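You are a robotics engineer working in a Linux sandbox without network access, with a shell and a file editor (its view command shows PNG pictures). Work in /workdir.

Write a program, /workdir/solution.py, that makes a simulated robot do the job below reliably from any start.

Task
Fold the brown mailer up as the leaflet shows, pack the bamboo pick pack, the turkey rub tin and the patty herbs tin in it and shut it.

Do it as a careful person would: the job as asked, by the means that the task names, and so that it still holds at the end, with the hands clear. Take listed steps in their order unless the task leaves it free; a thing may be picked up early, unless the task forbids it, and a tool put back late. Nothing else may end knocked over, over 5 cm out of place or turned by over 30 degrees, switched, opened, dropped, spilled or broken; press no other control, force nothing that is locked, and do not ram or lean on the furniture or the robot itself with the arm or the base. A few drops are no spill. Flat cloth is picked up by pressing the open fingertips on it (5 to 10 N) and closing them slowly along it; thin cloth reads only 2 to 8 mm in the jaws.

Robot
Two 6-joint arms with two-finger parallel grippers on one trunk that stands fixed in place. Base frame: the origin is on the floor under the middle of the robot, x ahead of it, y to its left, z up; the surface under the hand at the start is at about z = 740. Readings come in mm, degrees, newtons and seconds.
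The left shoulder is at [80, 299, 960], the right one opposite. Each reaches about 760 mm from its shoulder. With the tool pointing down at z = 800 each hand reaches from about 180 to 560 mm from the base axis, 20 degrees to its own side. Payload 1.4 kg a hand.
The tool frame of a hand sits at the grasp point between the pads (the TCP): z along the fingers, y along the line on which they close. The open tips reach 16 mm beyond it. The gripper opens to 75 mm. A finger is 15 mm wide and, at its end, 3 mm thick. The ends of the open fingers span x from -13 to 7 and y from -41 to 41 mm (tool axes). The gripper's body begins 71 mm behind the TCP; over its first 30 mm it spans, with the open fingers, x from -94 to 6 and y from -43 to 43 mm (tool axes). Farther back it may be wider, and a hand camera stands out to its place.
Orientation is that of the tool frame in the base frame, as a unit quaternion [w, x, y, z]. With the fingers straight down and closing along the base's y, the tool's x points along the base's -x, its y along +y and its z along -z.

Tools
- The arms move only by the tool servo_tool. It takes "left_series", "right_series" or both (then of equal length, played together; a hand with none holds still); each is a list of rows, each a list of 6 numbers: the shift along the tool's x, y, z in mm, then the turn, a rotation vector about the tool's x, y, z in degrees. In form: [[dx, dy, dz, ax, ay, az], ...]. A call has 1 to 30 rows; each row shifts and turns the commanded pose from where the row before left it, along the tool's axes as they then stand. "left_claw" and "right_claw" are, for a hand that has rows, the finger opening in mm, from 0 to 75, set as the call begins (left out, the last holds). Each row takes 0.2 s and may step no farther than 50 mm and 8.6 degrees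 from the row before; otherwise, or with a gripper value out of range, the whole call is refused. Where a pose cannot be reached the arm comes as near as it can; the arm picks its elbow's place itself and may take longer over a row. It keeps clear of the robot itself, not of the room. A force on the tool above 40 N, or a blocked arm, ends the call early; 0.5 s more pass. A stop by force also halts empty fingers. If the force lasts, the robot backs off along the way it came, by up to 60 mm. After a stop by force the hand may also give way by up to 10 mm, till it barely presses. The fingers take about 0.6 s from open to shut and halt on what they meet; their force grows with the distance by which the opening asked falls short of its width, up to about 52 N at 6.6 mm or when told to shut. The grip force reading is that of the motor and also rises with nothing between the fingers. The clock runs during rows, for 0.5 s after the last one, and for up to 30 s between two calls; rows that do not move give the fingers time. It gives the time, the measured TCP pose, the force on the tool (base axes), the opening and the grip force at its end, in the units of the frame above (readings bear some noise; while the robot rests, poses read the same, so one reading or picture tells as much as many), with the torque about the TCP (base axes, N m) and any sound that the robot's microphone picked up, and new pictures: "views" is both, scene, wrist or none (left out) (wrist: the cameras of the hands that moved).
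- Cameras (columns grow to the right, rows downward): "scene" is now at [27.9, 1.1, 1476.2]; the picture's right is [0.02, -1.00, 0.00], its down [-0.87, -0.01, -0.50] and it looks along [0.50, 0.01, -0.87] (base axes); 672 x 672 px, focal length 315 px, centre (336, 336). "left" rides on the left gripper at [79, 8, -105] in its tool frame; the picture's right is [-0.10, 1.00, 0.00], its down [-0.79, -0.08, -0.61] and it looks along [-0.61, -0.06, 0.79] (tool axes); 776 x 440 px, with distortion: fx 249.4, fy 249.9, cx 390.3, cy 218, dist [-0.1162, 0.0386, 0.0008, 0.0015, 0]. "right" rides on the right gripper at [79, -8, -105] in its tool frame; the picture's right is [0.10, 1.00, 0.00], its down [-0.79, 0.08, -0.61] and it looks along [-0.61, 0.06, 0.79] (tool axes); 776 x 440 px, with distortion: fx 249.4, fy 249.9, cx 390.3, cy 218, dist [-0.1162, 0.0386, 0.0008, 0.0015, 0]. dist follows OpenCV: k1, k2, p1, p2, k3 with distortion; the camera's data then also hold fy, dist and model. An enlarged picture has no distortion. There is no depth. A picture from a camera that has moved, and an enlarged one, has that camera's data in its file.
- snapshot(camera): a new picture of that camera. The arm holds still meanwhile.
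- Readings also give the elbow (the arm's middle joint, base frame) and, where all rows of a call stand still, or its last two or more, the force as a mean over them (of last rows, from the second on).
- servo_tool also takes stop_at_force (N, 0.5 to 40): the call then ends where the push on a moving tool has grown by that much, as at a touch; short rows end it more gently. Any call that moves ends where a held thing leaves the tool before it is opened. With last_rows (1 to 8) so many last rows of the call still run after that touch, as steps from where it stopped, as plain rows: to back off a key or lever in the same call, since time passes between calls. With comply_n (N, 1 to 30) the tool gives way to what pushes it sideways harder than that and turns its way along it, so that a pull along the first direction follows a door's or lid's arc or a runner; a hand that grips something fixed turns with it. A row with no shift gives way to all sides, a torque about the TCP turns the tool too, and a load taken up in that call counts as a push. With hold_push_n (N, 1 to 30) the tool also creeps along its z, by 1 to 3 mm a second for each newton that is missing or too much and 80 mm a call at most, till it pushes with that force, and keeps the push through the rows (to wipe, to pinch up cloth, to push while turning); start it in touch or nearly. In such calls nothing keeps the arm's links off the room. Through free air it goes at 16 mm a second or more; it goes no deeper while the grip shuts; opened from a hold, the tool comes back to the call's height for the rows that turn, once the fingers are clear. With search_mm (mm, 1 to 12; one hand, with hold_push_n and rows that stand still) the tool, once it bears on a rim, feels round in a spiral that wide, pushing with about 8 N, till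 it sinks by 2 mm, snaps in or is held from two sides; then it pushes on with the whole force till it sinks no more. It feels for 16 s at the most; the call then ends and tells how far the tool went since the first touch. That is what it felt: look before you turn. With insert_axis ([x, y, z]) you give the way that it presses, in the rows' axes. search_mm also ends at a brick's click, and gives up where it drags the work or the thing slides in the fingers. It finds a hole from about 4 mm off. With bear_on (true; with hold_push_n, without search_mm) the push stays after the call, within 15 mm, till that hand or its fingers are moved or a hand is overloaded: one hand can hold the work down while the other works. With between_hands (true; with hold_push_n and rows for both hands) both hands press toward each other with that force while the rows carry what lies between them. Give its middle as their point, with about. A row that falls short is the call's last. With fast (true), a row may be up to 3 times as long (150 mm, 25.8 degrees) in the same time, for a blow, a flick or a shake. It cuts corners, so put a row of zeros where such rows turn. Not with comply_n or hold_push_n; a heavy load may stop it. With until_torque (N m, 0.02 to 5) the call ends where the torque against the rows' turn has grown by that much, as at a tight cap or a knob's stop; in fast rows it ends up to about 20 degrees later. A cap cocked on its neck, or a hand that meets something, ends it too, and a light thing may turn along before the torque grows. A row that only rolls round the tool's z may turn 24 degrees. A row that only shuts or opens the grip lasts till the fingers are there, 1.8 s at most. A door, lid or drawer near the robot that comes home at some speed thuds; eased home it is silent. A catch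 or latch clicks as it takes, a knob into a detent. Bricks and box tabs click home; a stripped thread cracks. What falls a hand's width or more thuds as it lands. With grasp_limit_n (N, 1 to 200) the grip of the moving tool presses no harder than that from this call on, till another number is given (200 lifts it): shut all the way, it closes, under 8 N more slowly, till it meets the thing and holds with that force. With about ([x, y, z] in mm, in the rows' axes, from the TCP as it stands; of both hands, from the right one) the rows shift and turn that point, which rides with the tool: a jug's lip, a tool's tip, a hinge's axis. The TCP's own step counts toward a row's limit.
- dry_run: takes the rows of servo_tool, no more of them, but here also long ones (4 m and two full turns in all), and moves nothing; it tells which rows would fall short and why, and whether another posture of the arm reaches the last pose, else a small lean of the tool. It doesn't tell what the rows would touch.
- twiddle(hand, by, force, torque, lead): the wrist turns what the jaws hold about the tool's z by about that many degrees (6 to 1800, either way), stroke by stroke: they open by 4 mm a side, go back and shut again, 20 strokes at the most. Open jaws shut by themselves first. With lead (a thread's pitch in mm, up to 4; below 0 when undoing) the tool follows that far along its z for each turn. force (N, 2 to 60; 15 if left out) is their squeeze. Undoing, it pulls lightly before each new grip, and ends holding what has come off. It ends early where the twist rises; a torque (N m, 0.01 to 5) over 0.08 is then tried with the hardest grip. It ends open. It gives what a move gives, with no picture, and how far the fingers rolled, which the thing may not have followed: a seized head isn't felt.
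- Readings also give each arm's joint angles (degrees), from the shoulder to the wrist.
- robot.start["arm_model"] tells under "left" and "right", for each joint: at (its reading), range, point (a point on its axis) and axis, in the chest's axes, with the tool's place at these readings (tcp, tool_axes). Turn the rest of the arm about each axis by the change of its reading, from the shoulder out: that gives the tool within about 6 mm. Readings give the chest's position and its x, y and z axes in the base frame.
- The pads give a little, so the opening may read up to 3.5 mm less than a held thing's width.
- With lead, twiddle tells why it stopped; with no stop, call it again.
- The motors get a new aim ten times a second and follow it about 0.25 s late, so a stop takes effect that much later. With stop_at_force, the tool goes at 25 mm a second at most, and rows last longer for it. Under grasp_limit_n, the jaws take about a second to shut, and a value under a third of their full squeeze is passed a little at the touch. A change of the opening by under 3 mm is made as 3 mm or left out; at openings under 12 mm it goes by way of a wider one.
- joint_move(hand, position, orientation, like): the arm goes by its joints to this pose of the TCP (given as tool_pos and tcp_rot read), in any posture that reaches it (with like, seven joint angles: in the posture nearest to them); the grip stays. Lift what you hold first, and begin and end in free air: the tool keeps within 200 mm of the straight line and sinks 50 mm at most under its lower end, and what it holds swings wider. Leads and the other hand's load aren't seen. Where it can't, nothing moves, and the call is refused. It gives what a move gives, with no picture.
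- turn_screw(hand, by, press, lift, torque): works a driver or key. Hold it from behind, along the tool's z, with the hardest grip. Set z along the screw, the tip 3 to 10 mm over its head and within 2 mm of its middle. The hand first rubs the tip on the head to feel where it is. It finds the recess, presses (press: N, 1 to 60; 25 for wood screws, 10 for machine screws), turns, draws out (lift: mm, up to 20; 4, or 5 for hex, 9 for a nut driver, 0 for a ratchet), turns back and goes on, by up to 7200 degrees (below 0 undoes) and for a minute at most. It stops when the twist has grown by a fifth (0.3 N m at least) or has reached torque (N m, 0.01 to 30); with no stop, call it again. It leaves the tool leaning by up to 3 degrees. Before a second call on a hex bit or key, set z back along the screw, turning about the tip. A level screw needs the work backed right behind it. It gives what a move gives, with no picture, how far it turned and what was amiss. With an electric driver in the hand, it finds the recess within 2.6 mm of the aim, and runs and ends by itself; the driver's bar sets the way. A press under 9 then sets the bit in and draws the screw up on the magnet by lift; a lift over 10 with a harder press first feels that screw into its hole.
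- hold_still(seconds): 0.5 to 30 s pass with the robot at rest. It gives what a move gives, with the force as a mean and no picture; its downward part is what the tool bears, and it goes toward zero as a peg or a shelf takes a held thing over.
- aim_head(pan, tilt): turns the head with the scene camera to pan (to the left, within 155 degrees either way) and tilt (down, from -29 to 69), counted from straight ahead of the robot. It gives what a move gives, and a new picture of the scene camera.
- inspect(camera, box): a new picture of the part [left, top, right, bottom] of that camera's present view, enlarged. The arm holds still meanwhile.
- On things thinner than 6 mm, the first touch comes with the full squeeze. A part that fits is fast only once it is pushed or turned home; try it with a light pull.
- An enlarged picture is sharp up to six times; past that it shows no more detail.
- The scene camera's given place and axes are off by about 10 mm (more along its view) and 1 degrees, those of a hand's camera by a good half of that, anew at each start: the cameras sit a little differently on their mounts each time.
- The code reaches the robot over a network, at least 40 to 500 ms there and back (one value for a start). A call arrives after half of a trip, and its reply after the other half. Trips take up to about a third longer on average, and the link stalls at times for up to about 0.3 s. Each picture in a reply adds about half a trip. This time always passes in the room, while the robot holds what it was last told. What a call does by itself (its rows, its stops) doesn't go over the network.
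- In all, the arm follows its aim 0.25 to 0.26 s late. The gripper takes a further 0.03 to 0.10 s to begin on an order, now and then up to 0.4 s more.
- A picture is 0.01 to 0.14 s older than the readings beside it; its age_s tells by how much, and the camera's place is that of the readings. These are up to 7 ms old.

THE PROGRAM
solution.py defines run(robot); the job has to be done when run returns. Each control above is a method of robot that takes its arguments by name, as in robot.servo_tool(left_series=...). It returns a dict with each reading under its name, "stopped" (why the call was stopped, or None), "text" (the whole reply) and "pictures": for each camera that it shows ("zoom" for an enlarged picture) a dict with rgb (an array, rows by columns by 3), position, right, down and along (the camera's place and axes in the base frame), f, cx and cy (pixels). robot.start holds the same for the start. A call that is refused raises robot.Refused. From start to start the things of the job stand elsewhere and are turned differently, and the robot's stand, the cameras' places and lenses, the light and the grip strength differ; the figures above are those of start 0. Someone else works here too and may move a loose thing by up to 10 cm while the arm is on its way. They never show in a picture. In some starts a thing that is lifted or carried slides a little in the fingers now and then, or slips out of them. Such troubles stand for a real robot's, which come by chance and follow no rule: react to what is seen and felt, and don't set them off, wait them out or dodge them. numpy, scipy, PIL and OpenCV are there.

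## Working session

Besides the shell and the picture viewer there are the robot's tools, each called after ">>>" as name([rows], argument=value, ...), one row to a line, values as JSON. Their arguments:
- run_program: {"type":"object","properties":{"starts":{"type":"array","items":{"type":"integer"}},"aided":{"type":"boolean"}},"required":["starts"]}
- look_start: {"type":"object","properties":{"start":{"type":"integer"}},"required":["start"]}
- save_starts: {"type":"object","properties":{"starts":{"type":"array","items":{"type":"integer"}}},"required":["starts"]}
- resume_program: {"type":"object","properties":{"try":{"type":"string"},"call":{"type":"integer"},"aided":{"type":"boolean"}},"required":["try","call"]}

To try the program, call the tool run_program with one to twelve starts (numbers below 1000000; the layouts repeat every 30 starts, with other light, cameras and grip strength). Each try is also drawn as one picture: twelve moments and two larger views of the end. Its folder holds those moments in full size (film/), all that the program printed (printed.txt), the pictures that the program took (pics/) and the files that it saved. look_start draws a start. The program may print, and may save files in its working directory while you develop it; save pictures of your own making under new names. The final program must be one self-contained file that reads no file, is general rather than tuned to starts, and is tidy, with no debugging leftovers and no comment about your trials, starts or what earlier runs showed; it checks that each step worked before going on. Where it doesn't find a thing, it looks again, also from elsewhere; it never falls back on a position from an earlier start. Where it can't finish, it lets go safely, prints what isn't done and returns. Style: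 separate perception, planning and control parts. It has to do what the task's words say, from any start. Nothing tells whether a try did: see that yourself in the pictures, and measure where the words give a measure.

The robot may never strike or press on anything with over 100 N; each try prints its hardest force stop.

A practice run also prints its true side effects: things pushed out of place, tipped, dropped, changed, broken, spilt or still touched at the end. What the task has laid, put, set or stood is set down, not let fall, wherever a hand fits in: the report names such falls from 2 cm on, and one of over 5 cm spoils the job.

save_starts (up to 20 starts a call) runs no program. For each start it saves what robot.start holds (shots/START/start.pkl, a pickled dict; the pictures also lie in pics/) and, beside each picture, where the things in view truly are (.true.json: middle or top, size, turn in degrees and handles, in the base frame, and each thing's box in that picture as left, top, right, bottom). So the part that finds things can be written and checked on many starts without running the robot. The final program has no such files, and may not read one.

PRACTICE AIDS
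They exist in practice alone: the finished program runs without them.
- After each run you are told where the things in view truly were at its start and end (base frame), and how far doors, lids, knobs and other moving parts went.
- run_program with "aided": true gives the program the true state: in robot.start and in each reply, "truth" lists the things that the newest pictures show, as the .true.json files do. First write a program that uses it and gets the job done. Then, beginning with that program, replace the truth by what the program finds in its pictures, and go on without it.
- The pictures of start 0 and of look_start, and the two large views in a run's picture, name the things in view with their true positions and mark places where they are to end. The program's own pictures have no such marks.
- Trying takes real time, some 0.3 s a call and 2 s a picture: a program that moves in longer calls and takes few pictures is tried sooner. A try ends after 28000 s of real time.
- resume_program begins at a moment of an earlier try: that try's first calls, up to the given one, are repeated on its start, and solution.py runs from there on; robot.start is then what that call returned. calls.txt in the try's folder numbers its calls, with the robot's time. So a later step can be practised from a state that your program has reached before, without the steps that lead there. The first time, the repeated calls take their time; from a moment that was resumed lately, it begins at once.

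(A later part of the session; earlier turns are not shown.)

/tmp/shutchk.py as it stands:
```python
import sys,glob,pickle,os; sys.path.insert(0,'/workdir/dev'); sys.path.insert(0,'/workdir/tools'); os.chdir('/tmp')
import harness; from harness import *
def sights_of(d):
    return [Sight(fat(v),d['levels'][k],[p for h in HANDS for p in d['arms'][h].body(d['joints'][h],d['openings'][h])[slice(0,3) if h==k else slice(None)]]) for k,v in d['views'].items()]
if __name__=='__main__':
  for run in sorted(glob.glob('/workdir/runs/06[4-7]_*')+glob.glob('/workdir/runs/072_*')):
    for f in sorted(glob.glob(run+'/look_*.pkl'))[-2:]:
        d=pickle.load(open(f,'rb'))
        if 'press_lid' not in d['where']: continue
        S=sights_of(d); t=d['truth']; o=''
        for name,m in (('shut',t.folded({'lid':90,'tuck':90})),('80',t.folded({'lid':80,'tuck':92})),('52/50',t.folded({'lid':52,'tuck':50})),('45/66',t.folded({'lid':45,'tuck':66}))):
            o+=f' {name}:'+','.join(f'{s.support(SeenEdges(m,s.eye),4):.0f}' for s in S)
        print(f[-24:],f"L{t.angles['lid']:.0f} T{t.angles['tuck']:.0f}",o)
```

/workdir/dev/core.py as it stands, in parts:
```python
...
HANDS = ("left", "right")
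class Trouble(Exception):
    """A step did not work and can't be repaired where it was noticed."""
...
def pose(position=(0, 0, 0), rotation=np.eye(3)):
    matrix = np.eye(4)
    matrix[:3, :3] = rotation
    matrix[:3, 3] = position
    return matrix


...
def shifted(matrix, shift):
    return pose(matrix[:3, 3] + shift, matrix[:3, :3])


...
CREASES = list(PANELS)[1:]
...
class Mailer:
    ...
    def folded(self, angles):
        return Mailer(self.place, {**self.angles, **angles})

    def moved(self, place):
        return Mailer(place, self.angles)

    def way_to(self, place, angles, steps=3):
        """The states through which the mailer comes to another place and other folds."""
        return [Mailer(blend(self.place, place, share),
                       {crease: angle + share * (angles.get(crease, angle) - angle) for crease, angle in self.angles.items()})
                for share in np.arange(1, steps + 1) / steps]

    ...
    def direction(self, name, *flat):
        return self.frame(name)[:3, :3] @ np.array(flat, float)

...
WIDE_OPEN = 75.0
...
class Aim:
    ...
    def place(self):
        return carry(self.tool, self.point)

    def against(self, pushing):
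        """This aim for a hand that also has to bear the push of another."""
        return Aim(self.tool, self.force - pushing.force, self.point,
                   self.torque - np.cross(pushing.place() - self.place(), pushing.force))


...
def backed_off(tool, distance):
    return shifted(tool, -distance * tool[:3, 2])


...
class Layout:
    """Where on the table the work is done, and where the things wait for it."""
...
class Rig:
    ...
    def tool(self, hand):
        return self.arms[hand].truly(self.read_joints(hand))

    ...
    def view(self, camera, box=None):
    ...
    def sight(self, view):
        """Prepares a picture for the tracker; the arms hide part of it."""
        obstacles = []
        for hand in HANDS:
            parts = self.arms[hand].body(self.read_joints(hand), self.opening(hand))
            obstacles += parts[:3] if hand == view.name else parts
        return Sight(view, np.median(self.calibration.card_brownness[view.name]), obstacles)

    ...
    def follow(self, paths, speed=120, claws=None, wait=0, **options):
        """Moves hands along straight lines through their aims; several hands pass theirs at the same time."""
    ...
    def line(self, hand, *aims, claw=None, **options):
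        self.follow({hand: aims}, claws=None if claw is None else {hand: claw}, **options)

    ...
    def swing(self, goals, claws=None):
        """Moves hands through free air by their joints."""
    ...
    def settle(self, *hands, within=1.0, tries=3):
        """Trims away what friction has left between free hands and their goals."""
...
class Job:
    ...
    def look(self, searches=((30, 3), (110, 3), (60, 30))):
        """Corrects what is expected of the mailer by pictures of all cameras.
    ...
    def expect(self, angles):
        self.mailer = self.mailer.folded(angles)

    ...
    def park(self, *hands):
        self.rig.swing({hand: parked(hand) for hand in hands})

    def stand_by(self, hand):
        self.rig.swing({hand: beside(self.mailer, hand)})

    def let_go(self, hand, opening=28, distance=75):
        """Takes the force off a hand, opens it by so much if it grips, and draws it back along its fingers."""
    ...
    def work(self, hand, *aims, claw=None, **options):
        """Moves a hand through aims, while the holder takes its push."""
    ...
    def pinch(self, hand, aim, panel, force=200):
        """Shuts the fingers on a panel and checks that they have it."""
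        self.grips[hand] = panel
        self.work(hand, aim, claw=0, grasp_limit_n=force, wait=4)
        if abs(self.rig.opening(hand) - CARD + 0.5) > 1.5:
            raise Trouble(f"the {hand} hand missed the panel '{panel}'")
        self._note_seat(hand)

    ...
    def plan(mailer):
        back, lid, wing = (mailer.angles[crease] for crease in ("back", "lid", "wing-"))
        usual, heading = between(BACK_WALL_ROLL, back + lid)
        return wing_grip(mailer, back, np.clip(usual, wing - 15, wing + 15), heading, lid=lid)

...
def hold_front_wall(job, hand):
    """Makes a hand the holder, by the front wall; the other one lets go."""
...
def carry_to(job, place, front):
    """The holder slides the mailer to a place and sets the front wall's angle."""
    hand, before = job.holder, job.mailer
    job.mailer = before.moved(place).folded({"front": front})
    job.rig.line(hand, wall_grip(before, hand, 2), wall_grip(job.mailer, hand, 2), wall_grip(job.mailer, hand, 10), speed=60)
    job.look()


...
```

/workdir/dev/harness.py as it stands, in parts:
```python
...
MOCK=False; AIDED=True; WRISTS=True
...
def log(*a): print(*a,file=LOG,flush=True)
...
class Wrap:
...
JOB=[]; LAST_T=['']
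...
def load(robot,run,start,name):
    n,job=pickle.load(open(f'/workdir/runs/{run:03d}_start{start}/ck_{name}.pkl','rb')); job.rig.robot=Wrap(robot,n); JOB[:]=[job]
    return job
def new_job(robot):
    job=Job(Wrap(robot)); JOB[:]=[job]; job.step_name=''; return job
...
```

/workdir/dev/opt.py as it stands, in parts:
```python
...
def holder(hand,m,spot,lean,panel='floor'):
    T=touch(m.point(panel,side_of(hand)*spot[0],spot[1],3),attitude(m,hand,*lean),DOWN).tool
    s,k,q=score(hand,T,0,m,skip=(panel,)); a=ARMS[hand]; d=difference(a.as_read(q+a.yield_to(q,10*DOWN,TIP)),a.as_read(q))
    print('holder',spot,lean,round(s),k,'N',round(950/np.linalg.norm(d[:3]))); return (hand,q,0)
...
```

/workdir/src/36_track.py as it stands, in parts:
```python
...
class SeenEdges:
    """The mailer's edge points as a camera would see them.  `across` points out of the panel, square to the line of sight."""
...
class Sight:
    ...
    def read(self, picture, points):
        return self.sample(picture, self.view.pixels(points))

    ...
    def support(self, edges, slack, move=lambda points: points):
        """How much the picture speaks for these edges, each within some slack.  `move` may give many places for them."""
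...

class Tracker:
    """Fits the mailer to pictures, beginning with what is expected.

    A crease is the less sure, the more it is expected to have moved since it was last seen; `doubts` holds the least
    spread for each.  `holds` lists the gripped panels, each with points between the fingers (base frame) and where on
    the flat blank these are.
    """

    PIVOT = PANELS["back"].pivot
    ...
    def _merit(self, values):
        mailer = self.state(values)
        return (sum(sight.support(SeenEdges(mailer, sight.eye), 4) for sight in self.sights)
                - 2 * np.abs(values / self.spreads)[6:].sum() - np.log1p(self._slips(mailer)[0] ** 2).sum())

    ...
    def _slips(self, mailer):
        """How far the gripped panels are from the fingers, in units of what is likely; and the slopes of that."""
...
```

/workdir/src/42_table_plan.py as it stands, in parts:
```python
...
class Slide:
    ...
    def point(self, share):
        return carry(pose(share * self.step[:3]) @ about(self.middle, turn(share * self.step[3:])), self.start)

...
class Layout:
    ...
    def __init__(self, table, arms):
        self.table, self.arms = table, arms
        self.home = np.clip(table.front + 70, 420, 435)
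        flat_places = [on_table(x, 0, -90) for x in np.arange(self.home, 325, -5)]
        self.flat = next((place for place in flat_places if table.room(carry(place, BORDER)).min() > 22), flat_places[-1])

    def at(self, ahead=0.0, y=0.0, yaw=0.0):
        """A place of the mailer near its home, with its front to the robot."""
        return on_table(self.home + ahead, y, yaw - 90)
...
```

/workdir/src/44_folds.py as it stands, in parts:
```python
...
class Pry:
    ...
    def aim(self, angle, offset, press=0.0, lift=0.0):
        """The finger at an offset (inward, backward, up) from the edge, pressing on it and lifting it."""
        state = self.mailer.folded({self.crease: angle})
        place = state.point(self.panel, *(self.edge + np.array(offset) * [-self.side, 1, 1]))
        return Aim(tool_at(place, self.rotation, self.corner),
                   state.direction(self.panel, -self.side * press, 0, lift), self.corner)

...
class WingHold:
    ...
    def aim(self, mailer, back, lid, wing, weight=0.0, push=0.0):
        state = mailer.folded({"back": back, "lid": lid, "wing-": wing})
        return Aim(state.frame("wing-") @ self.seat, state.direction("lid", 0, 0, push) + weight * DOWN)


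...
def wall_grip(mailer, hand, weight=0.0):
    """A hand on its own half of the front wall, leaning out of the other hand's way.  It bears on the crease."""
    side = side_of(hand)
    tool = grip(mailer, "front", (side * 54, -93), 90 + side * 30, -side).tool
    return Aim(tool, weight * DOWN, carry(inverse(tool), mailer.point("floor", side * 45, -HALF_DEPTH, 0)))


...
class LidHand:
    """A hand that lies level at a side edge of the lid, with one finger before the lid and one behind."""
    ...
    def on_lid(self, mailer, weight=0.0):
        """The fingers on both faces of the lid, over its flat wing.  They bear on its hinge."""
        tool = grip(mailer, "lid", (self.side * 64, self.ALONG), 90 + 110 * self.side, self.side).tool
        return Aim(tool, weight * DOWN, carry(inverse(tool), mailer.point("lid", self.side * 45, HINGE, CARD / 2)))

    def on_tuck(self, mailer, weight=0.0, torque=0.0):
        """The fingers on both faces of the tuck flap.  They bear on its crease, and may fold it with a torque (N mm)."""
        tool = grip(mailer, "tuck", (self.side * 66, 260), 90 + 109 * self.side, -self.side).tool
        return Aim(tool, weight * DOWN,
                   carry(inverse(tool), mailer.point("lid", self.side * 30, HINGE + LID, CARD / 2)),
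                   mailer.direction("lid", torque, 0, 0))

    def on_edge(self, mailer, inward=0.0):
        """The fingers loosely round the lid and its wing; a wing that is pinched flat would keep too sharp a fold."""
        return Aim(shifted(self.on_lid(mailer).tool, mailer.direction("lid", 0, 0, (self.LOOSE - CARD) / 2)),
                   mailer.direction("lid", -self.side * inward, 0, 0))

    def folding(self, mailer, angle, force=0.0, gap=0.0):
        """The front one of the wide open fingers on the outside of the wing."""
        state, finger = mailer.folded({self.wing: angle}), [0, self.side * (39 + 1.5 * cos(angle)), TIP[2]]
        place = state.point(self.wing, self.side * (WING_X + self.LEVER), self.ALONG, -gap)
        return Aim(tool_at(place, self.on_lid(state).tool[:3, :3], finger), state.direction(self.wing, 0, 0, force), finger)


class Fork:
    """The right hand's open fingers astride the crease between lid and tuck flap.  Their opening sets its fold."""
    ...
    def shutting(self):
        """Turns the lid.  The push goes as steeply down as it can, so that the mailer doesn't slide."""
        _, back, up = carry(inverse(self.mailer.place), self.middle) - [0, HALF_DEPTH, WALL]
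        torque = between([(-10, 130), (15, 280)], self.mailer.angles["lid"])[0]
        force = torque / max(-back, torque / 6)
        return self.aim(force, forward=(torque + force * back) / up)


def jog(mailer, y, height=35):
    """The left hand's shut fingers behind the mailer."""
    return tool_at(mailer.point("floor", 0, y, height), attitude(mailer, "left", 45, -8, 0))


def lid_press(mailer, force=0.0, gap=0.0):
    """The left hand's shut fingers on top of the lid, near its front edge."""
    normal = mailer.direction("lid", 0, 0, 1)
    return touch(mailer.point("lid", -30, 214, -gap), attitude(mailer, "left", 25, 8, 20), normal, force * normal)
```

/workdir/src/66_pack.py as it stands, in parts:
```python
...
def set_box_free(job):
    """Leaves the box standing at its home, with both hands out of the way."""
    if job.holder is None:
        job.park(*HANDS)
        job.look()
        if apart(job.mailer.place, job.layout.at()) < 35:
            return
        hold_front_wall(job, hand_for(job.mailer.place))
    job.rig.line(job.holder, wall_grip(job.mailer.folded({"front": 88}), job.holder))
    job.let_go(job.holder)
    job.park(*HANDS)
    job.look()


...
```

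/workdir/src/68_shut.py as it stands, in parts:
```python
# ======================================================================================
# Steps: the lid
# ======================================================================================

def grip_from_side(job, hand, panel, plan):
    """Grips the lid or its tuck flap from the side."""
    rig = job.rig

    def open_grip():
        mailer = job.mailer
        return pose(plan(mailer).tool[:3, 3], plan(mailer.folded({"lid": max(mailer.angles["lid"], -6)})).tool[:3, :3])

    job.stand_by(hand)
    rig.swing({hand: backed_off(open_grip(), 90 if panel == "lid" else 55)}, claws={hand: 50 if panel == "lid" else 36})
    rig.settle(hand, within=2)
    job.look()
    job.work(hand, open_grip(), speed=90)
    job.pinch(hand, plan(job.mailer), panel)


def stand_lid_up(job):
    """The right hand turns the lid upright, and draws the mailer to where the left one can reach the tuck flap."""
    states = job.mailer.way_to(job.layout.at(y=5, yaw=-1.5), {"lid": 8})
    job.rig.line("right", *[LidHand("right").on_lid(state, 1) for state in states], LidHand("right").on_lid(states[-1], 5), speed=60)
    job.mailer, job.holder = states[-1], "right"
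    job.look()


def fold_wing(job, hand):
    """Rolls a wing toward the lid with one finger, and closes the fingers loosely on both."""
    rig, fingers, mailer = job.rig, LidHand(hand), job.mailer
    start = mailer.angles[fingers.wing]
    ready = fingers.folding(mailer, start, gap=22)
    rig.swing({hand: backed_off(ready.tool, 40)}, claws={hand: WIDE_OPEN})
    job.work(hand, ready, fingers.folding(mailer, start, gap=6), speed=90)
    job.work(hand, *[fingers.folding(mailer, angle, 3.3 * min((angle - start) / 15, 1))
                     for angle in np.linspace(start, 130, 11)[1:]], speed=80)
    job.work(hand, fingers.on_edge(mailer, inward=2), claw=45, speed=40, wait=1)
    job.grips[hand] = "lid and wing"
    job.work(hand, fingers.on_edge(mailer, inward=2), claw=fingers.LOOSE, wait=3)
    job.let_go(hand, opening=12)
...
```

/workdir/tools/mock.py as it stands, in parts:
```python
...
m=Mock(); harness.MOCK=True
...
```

```bash
cd /workdir && python3 - <<'EOF'
import re
def sub(path,a,b,n=1):
    s=open(path).read(); assert s.count(a)>=1,(path,a); open(path,'w').write(s.replace(a,b) if n==0 else s.replace(a,b,n))
sub('src/42_table_plan.py','''flat_places[-1])

    def at(''','''flat_places[-1])
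        self.packing, self.tucking = self.at(y=5, yaw=-2), self.at(ahead=12, y=-5, yaw=-7)

    def at(''')
sub('src/66_pack.py','''    """Leaves the box standing at its home, with both hands out of the way."""''','''    """Leaves the box standing where it is packed, with both hands out of the way."""''')
sub('src/66_pack.py','job.layout.at()) < 35','job.layout.packing) < 28')
sub('src/66_pack.py','''    job.rig.line(job.holder, wall_grip(job.mailer.folded({"front": 88}), job.holder))
''','''    carry_to(job, job.layout.packing, 90)
    job.rig.line(job.holder, wall_grip(job.mailer.folded({"front": 88}), job.holder))
''')
sub('src/44_folds.py','[(-10, 130), (15, 280)]','[(-10, 120), (15, 235)]')
sub('src/36_track.py','''class Tracker:''','''def best_fitting(sights, mailers):
    return max(mailers, key=lambda mailer: sum(sight.support(SeenEdges(mailer, sight.eye), 4) for sight in sights))


class Tracker:''')
open('src/68_shut.py','w').write('''# ======================================================================================
# Steps: the lid
# ======================================================================================

LID_STATES = [(90, 90), (80, 97), (70, 103), (55, 50), (45, 65), (30, 55)]


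def grip_from_side(job, hand, panel, plan):
    """Grips the lid or its tuck flap from the side."""
    rig = job.rig

    def open_grip():
        mailer = job.mailer
        return pose(plan(mailer).tool[:3, 3], plan(mailer.folded({"lid": max(mailer.angles["lid"], -6)})).tool[:3, :3])

    job.stand_by(hand)
    rig.swing({hand: backed_off(open_grip(), 90 if panel == "lid" else 55)}, claws={hand: 50 if panel == "lid" else 36})
    rig.settle(hand, within=2)
    job.look()
    job.work(hand, open_grip(), speed=90)
    job.pinch(hand, plan(job.mailer), panel)


def stand_lid_up(job):
    """The right hand takes the lid and turns it upright."""
    fingers = LidHand("right")
    grip_from_side(job, "right", "lid", fingers.on_lid)
    states = job.mailer.way_to(job.layout.packing, {"lid": 8})
    job.rig.line("right", *[fingers.on_lid(state, 2) for state in states], fingers.on_lid(states[-1], 5), speed=60)
    job.mailer, job.holder = states[-1], "right"
    job.look()


def fold_wing(job, hand):
    """Rolls a wing toward the lid with one finger, and closes the fingers loosely on both."""
    rig, fingers, mailer = job.rig, LidHand(hand), job.mailer
    start = mailer.angles[fingers.wing]
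    if start > 80:
        return
    ready = fingers.folding(mailer, start, gap=22)
    rig.swing({hand: backed_off(ready.tool, 40)}, claws={hand: WIDE_OPEN})
    job.work(hand, ready, fingers.folding(mailer, start, gap=6), speed=90)
    job.work(hand, *[fingers.folding(mailer, angle, 3.3 * min((angle - start) / 15, 1))
                     for angle in np.linspace(start, 130, 11)[1:]], speed=80)
    job.work(hand, fingers.on_edge(mailer, inward=2), claw=45, speed=40, wait=1)
    job.grips[hand] = "lid and wing"
    job.work(hand, fingers.on_edge(mailer, inward=2), claw=fingers.LOOSE, wait=3)
    job.let_go(hand, opening=12)
    job.expect({fingers.wing: 90})
    job.stand_by(hand)
    job.look()
    if job.mailer.angles[fingers.wing] < 80:
        raise Trouble(f"the {hand} wing doesn't stay folded")


def roll_tuck(job):
    """The left hand rolls the tuck flap square to the lid and becomes the holder.  The mailer turns to suit its wrist."""
    left, right = LidHand("left"), LidHand("right")
    grip_from_side(job, "left", "tuck", left.on_tuck)
    states = job.mailer.way_to(job.layout.tucking, {"lid": -1, "tuck": 91}, 7)
    rolling = [left.on_tuck(state, 0, 270) for state in states] + [left.on_tuck(states[-1], 5, 100)]
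    if job.grips["right"] == "lid":
        bearing = [right.on_lid(state, 1).against(aim) for state, aim in zip(states, rolling)] + [right.on_lid(states[-1])]
        job.rig.follow({"left": rolling, "right": bearing}, speed=50)
    else:
        job.work("left", *rolling, speed=50)
    job.mailer, job.holder = states[-1], "left"
    job.let_go("right")
    job.stand_by("right")
    job.look()
    if job.mailer.angles["tuck"] < 72:
        raise Trouble("the tuck flap is not folded")


def fork_tuck(job):
    """The right hand takes over, with its fingers astride the lid and the tuck flap."""
    rig = job.rig
    ready = shifted(Fork(job.mailer).aim(gap=10).tool, job.mailer.direction("floor", 85, 0, 0))
    rig.swing({"right": ready}, claws={"right": WIDE_OPEN})
    rig.settle("right", within=2)
    job.look()
    fork = Fork(job.mailer)
    rig.line("right", fork.aim(gap=10), fork.aim(gap=6), speed=70)
    rig.settle("right", within=1.5)
    job.grips["right"] = "lid and tuck"
    job.work("right", fork.aim(), fork.aim(3.5), claw=fork.opening, speed=40)
    job.holder = "right"
    job.let_go("left", opening=8, distance=45)
    job.stand_by("left")


def lower_lid(job, lid, tuck):
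    mailer = job.mailer
    states = [mailer.folded({"lid": angle, "tuck": tuck}) for angle in np.linspace(mailer.angles["lid"], lid, 4)[1:]]
    job.rig.line("right", *[Fork(state).shutting() for state in states], claw=Fork(states[-1]).opening, speed=50)
    job.mailer = states[-1]


def tuck_in(job):
    """The right hand folds the tuck flap under the lid, and lowers it behind the front wall."""
    for lid in range(8, 39, 6):
        lower_lid(job, lid, lid + 84)
    job.look()
    if job.mailer.angles["tuck"] < 105:
        raise Trouble("the tuck flap would not clear the front wall")
    lower_lid(job, 67, 122)
    job.look()
    job.expect({"lid": 67, "tuck": 122})


def hand_lid_over(job):
    """The left hand comes on top of the lid, and the right one lets go of it."""
    rig = job.rig
    rig.swing({"left": lid_press(job.mailer, gap=45).tool}, claws={"left": 0})
    rig.follow({"left": [lid_press(job.mailer, gap=8), lid_press(job.mailer), lid_press(job.mailer, 2)],
                "right": [rig.goal["right"], rig.goal["right"], Fork(job.mailer).aim(1)]}, speed=60)
    job.holder = None
    job.let_go("right", opening=4)
    job.stand_by("right")


def fold_lid_down(job):
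    """A folded wing is in the way of a grip on the lid; the right hand then holds the front wall instead."""
    if job.mailer.angles["wing+"] < 30:
        set_box_free(job)
        stand_lid_up(job)
        fold_wing(job, "left")
    else:
        hold_front_wall(job, "right")
        carry_to(job, job.layout.tucking, 90)
    roll_tuck(job)
    fold_wing(job, "right")
    fork_tuck(job)
    tuck_in(job)
    hand_lid_over(job)


def jog_mailer(job):
    """Gives the mailer a few short pushes from behind, so that a tin which has crept under the tuck flap slides back."""
    rig, mailer = job.rig, job.mailer
    rig.swing({"left": jog(mailer, 85, 125)}, claws={"left": 0})
    rig.line("left", jog(mailer, 85))
    rig.line("left", *[jog(mailer, y) for y in (48, 75, 36, 63, 24, 51)], speed=200)
    rig.line("left", jog(mailer, 51, 125))
    job.mailer = mailer.moved(mailer.place @ pose([0, -38, 0]))
    job.stand_by("left")
    job.look()


def press_lid_home(job):
    """The left hand presses the lid down.  Gives whether it was felt to go all the way."""
    rig, mailer = job.rig, job.mailer
    presses = [lid_press(mailer.folded({"lid": angle}), force) for angle, force in ((75, 4), (83, 5), (90, 7), (90, 12))]
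    rig.line("left", *presses, speed=50, wait=3)
    left_over = (rig.point("left", presses[-1].point) - presses[-1].place())[2]
    job.expect({"lid": 90, "tuck": 90})
    rig.line("left", lid_press(job.mailer), lid_press(job.mailer, gap=50), speed=80)
    job.stand_by("left")
    return left_over < 8


def is_seen_shut(job):
    """The head camera looks along the way of the lid, so the cameras of the hands decide."""
    job.look()
    states = [job.mailer.folded({"lid": lid, "tuck": tuck}) for lid, tuck in LID_STATES]
    job.mailer = job.seen = best_fitting([job.rig.sight(job.rig.view(hand)) for hand in HANDS], states)
    return job.mailer is states[0]


def shut(job):
    if job.mailer.angles["lid"] < 60:
        fold_lid_down(job)
    else:
        jog_mailer(job)
        job.rig.swing({"left": lid_press(job.mailer.folded({"lid": 70}), gap=30).tool})
    went_down = press_lid_home(job)
    if not (is_seen_shut(job) and went_down):
        raise Trouble("the lid is not shut")
    job.park(*HANDS)


''')
EOF
python3 tools/build.py; cat tools/looks.py | head -40; cat tools/mock.py | head -60; cat dev/harness_sol.py
```

```text
import sys,pickle; sys.path.insert(0,'/workdir/dev')
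import os; os.chdir('/tmp')
from harness import *
d=sys.argv[1]; ims=[]
for n in sys.argv[2:]:
    k=pickle.load(open(f'/workdir/runs/{d}/look_{int(n):03d}.pkl','rb')); row=[]
    for c in ('left','right','scene'):
        im=cv2.imdecode(k['views'][c].raw,1)[...,::-1]; row.append(cv2.resize(im,(int(im.shape[1]*360/im.shape[0]),360)))
    ims.append(np.hstack(row))
w=min(i.shape[1] for i in ims); cv2.imwrite('/tmp/a.png',cv2.convertScaleAbs(np.vstack([i[:,:w] for i in ims]),alpha=1.5))
"""Runs the steps against a perfect kinematic robot without pictures. usage: mock.py layout first last ; env CHECK=1 for clearances"""
import sys,os,pickle,glob,json,traceback; sys.path.insert(0,'/workdir/dev'); os.chdir('/tmp'); open('log.txt','w')
import harness, core
from core import *
np.set_printoptions(precision=0,suppress=True); del print
FRONTS=[170,225,295,315,250,175,210,195,180,245,205,305,215,235,355,205,190,275,315,250,295,210,200,195,245,325,225,300,245,205]
class Mock:
    Refused=Exception; start=None
    def bind(s,job): s.job=job; s.rig=job.rig; s.T=dict(job.rig.sent); s.q={h:job.rig.read_joints(h) for h in HANDS}; s.w={h:job.rig.opening(h) for h in HANDS}; s.t=0
    def reply(s):
        r=dict(stopped=None,text='',time=s.t,pictures={})
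        for h in HANDS:
            x,y,z,w=Rotation.from_matrix(s.T[h][:3,:3]).as_quat(); q=s.q[h]
            r.update({h+'_tool_pos':s.T[h][:3,3],h+'_tcp_rot':[w,x,y,z],h+'_joint angles':[q[0],q[1],0,*q[2:]],h+'_grip_width':s.w[h],h+'_ft_force':[0,0,0],h+'_finger_force':0})
        return r
    def servo_tool(s,**k):
        for h in HANDS:
            for row in k.get(h+'_series',[]): assert np.linalg.norm(row[:3])<=50 and np.linalg.norm(row[3:])<=8.6,row
            s.w[h]=k.get(h+'_claw',s.w[h]); g=s.job.grips.get(h)
            if g and k.get(h+'_claw')==0: s.w[h]=next((i.width for i in ITEMS if i.name==g),3)
        for h in HANDS:
            if k.get(h+'_series'): s.q[h]=s.rig.joints[h]; s.T[h]=s.rig.arms[h].as_read(s.q[h])
        s.t+=.7+.2*max(len(k.get(h+'_series',[])) for h in HANDS)
        r=s.reply()
        if k.get('grasp_limit_n')==5: r['heard']='click, click'
        return r
    def hold_still(s,**k): return s.reply()
    def snapshot(s,camera,box=None):
        p=dict(rgb=np.zeros((8,8,3),np.uint8),position=[0,0,1500],right=[0,-1,0],down=[-1,0,0],along=[0,0,-1],f=300,cx=4,cy=4); r=s.reply(); r['pictures']={camera:p,'zoom':p}; return r
    inspect=snapshot
class FakeTable:
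    def __init__(s,front): s.front=front
    def room(s,p): p=np.atleast_2d(p); return np.maximum(np.minimum(np.hypot(np.maximum(s.front+455-p[:,0],0),np.maximum(np.abs(p[:,1])-230,0)),520-np.abs(p[:,1])),0)
m=Mock(); harness.MOCK=True
if os.environ.get('CHECK'): exec(open('/workdir/tools/mock_check.py').read())
def one(s,first,last):
    m.start=pickle.load(open(f'/workdir/shots/{s}/start.pkl','rb')); job=harness.new_job(m); m.bind(job); tr={}
    for f in glob.glob(f'/workdir/shots/{s}/pics/*.true.json'): tr.update({t['name']:t for t in json.load(open(f))['things']})
    P=lambda n:on_table(*tr[n]['centre'][:2],tr[n]['yaw'])
    job.mailer=job.seen=Mailer(P('brown mailer')); job.places={i:P(i.name) for i in ITEMS}; packed=set(); out=[]
    Job.find_blank=Job.find_items=lambda *a:None; core.item_in_view=lambda *a:0; core.Table=lambda *a:FakeTable(FRONTS[s]); Rig.look_over=lambda r:None
    seq={i:[None,pose([i.berth[0]+15*i.round,-22*i.round,0])] for i in ITEMS}; core.place_inside=lambda job,i:seq[i].pop(0) if seq[i] else pose([*i.berth,0])
    Calibration.add_round=lambda c,p,sc,v:(c.places.append([*p[:2,3],yaw_of(p)]),out.append(f'cal{len(v)}'),9)[2]
    def slide(job,sl,**k):
        slide0(job,sl,**k); x=list(sl.values())[0]
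        if len(sl)==2: job.mailer=Mailer(pose(x.step[:3])@about(x.middle,turn(x.step[3:]))@job.mailer.place); p=job.mailer.place; out.append(f'B{p[:2,3]}{yaw_of(p):.0f}')
        else: out.append(f'i{x.point(1)[:2]}')
    Job.slide=slide
    core.print=lambda t:out.append(t)
    harness.go(job,first,last,tries=1); sys.stdout.write(' '.join(map(str,(s,round(m.t),'s',job.rig.robot.n,'calls',*out)))+'\n')
slide0=Job.slide
for s in (range(30) if sys.argv[1]=='all' else map(int,sys.argv[1].split(','))): one(s,int(sys.argv[2]),int(sys.argv[3]))
import sys; sys.path.insert(0,'/workdir/dev')
from harness import *
@quiet
def run(robot):
    go(new_job(robot),tries=2)
```

```bash
cd /workdir && python3 - <<'EOF'
s=open('dev/harness.py').read()
s=s.replace("job.rig.robot=Wrap(robot,n); JOB[:]=[job]\n","job.rig.robot=Wrap(robot,n); JOB[:]=[job]\n    if job.layout: job.layout=Layout(job.layout.table,job.layout.arms)\n")
s+='''best0=core.best_fitting
def best(sights,mailers):
    if MOCK: return mailers[0]
    log('  rivals',[round(sum(s.support(SeenEdges(m,s.eye),4) for s in sights)) for m in mailers]); return best0(sights,mailers)
core.best_fitting=best
'''
open('dev/harness.py','w').write(s)
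EOF
cat > /tmp/shutchk2.py <<'EOF'
exec(open('/tmp/shutchk.py').read().split("if __name__")[0])
for run in sorted(glob.glob('/workdir/runs/06[4-7]_*')+glob.glob('/workdir/runs/07[24]_*')):
    for f in sorted(glob.glob(run+'/look_*.pkl'))[-3:]:
        d=pickle.load(open(f,'rb'))
        if 'press_lid' not in d['where']: continue
        S=sights_of(d); t=d['truth']
        tr=Tracker(d['prior'],d['seen'],{c:0.3 if d['spreads'][c]<1 else 3 for c in CREASES},S,[]); m,a=harness.locate0(tr,30)
        print(f[-24:],f"true L{t.angles['lid']:.0f} T{t.angles['tuck']:.0f} seen L{m.angles['lid']:.0f} T{m.angles['tuck']:.0f}",[round(sum(s.support(SeenEdges(u,s.eye),4) for s in S[:2])) for u in [m.folded({'lid':l,'tuck':k}) for l,k in LID_STATES]],file=sys.stdout) if 0 else sys.stdout.write(f"{f[-24:]} true L{t.angles['lid']:.0f} T{t.angles['tuck']:.0f} seen L{m.angles['lid']:.0f} T{m.angles['tuck']:.0f} {[round(sum(s.support(SeenEdges(u,s.eye),4) for s in S[:2])) for u in [m.folded({'lid':l,'tuck':k}) for l,k in LID_STATES]]}\n")
EOF
python3 /tmp/shutchk2.py; CHECK=1 CL=5 python3 tools/mock.py 13 1 12 | tail -22 | cut -c1-220
```

```text
064_start33/look_456.pkl true L68 T104 seen L66 T105 [107, 113, 125, 37, 30, -15]
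064_start33/look_462.pkl true L91 T86 seen L91 T86 [151, 82, 65, 1, -2, -41]
064_start34/look_494.pkl true L68 T104 seen L66 T102 [103, 95, 105, 33, 16, -8]
064_start34/look_500.pkl true L90 T86 seen L90 T86 [144, 73, 53, -6, -16, -48]
064_start36/look_526.pkl true L68 T104 seen L66 T102 [94, 98, 104, 31, 10, -12]
064_start36/look_532.pkl true L91 T86 seen L91 T86 [158, 90, 68, 9, 9, -35]
064_start37/look_763.pkl true L68 T104 seen L66 T107 [81, 82, 89, 21, 16, -18]
064_start37/look_769.pkl true L90 T86 seen L90 T86 [159, 82, 61, 5, 3, -29]
064_start40/look_514.pkl true L68 T104 seen L66 T106 [90, 88, 87, 20, 7, -39]
064_start40/look_520.pkl true L91 T86 seen L91 T86 [137, 62, 41, -21, -18, -75]
065_start31/look_515.pkl true L68 T104 seen L67 T105 [90, 97, 108, 27, 19, -19]
065_start31/look_521.pkl true L80 T91 seen L80 T91 [129, 133, 84, 17, 1, -48]
067_start38/look_463.pkl true L91 T86 seen L91 T86 [135, 60, 39, -25, -20, -60]
067_start41/look_484.pkl true L91 T86 seen L91 T86 [158, 87, 70, 6, 3, -35]
067_start42/look_510.pkl true L91 T90 seen L91 T90 [140, 69, 48, -14, -13, -47]
067_start43/look_498.pkl true L91 T90 seen L91 T90 [141, 75, 53, -4, -11, -38]
067_start45/look_520.pkl true L91 T86 seen L91 T86 [143, 77, 58, -7, -10, -60]
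067_start47/look_491.pkl true L91 T90 seen L91 T90 [160, 85, 64, 3, -4, -36]
072_start43/look_561.pkl true L51 T46 seen L90 T87 [84, 84, 77, 57, 79, -46]
074_start43/look_552.pkl true L92 T88 seen L91 T86 [136, 77, 59, 5, 12, 3]
255 shut:2619>fold_lid_down:2579>fold_wing:2490 r:wing+=-2f+ l:wing-=4f+
256 shut:2619>fold_lid_down:2579>fold_wing:2492 r:wing+=4rail l:wing-=4f+
257 shut:2619>fold_lid_down:2579>fold_wing:2494 r:lid=-0f- r:wing+=-1f- l:wing-=4f+
258 shut:2619>fold_lid_down:2579>fold_wing:2495>let_go:1886 r:lid=-0f- r:wing+=-1f- l:wing-=4f+
259 shut:2619>fold_lid_down:2579>fold_wing:2495>let_go:1888 r:lid=5f- r:wing+=4rail l:wing-=4f+
260 shut:2619>fold_lid_down:2579>fold_wing:2495>let_go:1891 r:lid=5f- r:wing+=4rail l:wing-=4f+
264 shut:2619>fold_lid_down:2580>fork_tuck:2533 r:lid=3f- l:wing-=4f+
265 shut:2619>fold_lid_down:2580>fork_tuck:2535>let_go:1886 l:wing-=4f+ r:lid=3f-
266 shut:2619>fold_lid_down:2580>fork_tuck:2535>let_go:1888 l:tuck=5f+ l:wing-=1f+ r:lid=3f-
267 shut:2619>fold_lid_down:2580>fork_tuck:2535>let_go:1891 l:tuck=5f+ l:wing-=1f+ r:lid=3f-
269 shut:2619>fold_lid_down:2581>tuck_in:2549>lower_lid:2542 r:lid=3f-
270 shut:2619>fold_lid_down:2581>tuck_in:2549>lower_lid:2542 r:lid=3f-
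271 shut:2619>fold_lid_down:2581>tuck_in:2549>lower_lid:2542 r:lid=3f-
272 shut:2619>fold_lid_down:2581>tuck_in:2549>lower_lid:2542 r:lid=2f-
273 shut:2619>fold_lid_down:2581>tuck_in:2549>lower_lid:2542 r:lid=1f-
274 shut:2619>fold_lid_down:2581>tuck_in:2549>lower_lid:2542 r:lid=1f- r:wing+=4f-
275 shut:2619>fold_lid_down:2581>tuck_in:2553>lower_lid:2542 r:lid=1f-
277 shut:2619>fold_lid_down:2582>hand_lid_over:2562 r:lid=2f-
278 shut:2619>fold_lid_down:2582>hand_lid_over:2565>let_go:1886 r:lid=2f-
279 shut:2619>fold_lid_down:2582>hand_lid_over:2565>let_go:1888 r:lid=4f-
280 shut:2619>fold_lid_down:2582>hand_lid_over:2565>let_go:1891 r:lid=4f-
13 562 s 287 calls i[ 455. -416.] i[510. 432.] B[380.   0.]-90 cal14
numpy/_core/fromnumeric.py:3860: RuntimeWarning: Mean of empty slice.
  return _methods._mean(a, axis=axis, dtype=dtype,
numpy/_core/_methods.py:144: RuntimeWarning: invalid value encountered in scalar divide
  ret = ret.dtype.type(ret / rcount)
numpy/_core/_methods.py:144: RuntimeWarning: invalid value encountered in divide
  ret = ret.dtype.type(ret / rcount)
```

```bash
cd /workdir && python3 - <<'EOF'
def sub(path,a,b):
    s=open(path).read(); assert s.count(a)==1,(path,a); open(path,'w').write(s.replace(a,b))
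sub('src/36_track.py','''def best_fitting(sights, mailers):
    return max(mailers, key=lambda mailer: sum(sight.support(SeenEdges(mailer, sight.eye), 4) for sight in sights))
''','''def total_support(sights, mailer):
    return sum(sight.support(SeenEdges(mailer, sight.eye), 4) for sight in sights)


def looks_shut(sights, mailer):
    """Whether the pictures fit a shut lid clearly better than one that stands ajar or has sprung open."""
    shut, *others = [total_support(sights, mailer.folded({"lid": lid, "tuck": tuck}))
                     for lid, tuck in ((90, 90), (80, 97), (70, 103), (55, 50), (45, 65))]
    return shut > max(others) + 25
''')
sub('src/36_track.py','''        return (sum(sight.support(SeenEdges(mailer, sight.eye), 4) for sight in self.sights)
                - 2 * np.abs(values / self.spreads)[6:].sum() - np.log1p(self._slips(mailer)[0] ** 2).sum())''',
'''        return (total_support(self.sights, mailer) - 2 * np.abs(values / self.spreads)[6:].sum()
                - np.log1p(self._slips(mailer)[0] ** 2).sum())''')
sub('src/68_shut.py','''LID_STATES = [(90, 90), (80, 97), (70, 103), (55, 50), (45, 65), (30, 55)]


''','')
s=open('src/68_shut.py').read()
s=s[:s.index('def press_lid_home')]+'''def press_lid_home(job):
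    rig = job.rig
    presses = [lid_press(job.mailer.folded({"lid": angle}), force) for angle, force in ((75, 4), (83, 5), (90, 7), (90, 12))]
    rig.line("left", *presses, speed=50, wait=3)
    job.expect({"lid": 90, "tuck": 90})
    rig.line("left", lid_press(job.mailer), lid_press(job.mailer, gap=50), speed=80)
    job.stand_by("left")
    job.look()


def shut(job):
    """The head camera looks along the way of the lid, so the cameras of the hands tell whether it is down."""
    rig = job.rig
    if job.mailer.angles["lid"] < 60:
        fold_lid_down(job)
    else:
        jog_mailer(job)
        rig.swing({"left": lid_press(job.mailer.folded({"lid": 70}), gap=30).tool})
    press_lid_home(job)
    if not looks_shut([rig.sight(rig.view(hand)) for hand in HANDS], job.mailer):
        raise Trouble("the lid is not shut")
    job.park(*HANDS)


'''
open('src/68_shut.py','w').write(s)
s=open('dev/harness.py').read()
s=s[:s.index('best0=core')]+'''shut0=core.looks_shut
def shut_(sights,m):
    if MOCK: return True
    log('  rivals',[round(total_support(sights,m.folded({'lid':l,'tuck':t}))) for l,t in ((90,90),(80,97),(70,103),(55,50),(45,65))]); return shut0(sights,m)
core.looks_shut=shut_
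'''
open('dev/harness.py','w').write(s)
EOF
python3 tools/build.py; python3 tools/mock.py 13,14 1 12 2>&1 | grep calls | cut -c1-150; tail -3 /tmp/log.txt | cut -c1-200; sed -i 's/tries=2/tries=3/' dev/harness_sol.py; cp dev/harness_sol.py solution.py
```

```text
13 562 s 287 calls i[ 455. -416.] i[510. 432.] B[380.   0.]-90 cal14
14 579 s 293 calls i[510. 388.] i[426. 388.] i[ 455. -416.] B[425.   0.]-90 cal14
=== 11 pack the patty herbs tin call 214
=== 12 shut the lid call 234
END call 293
```

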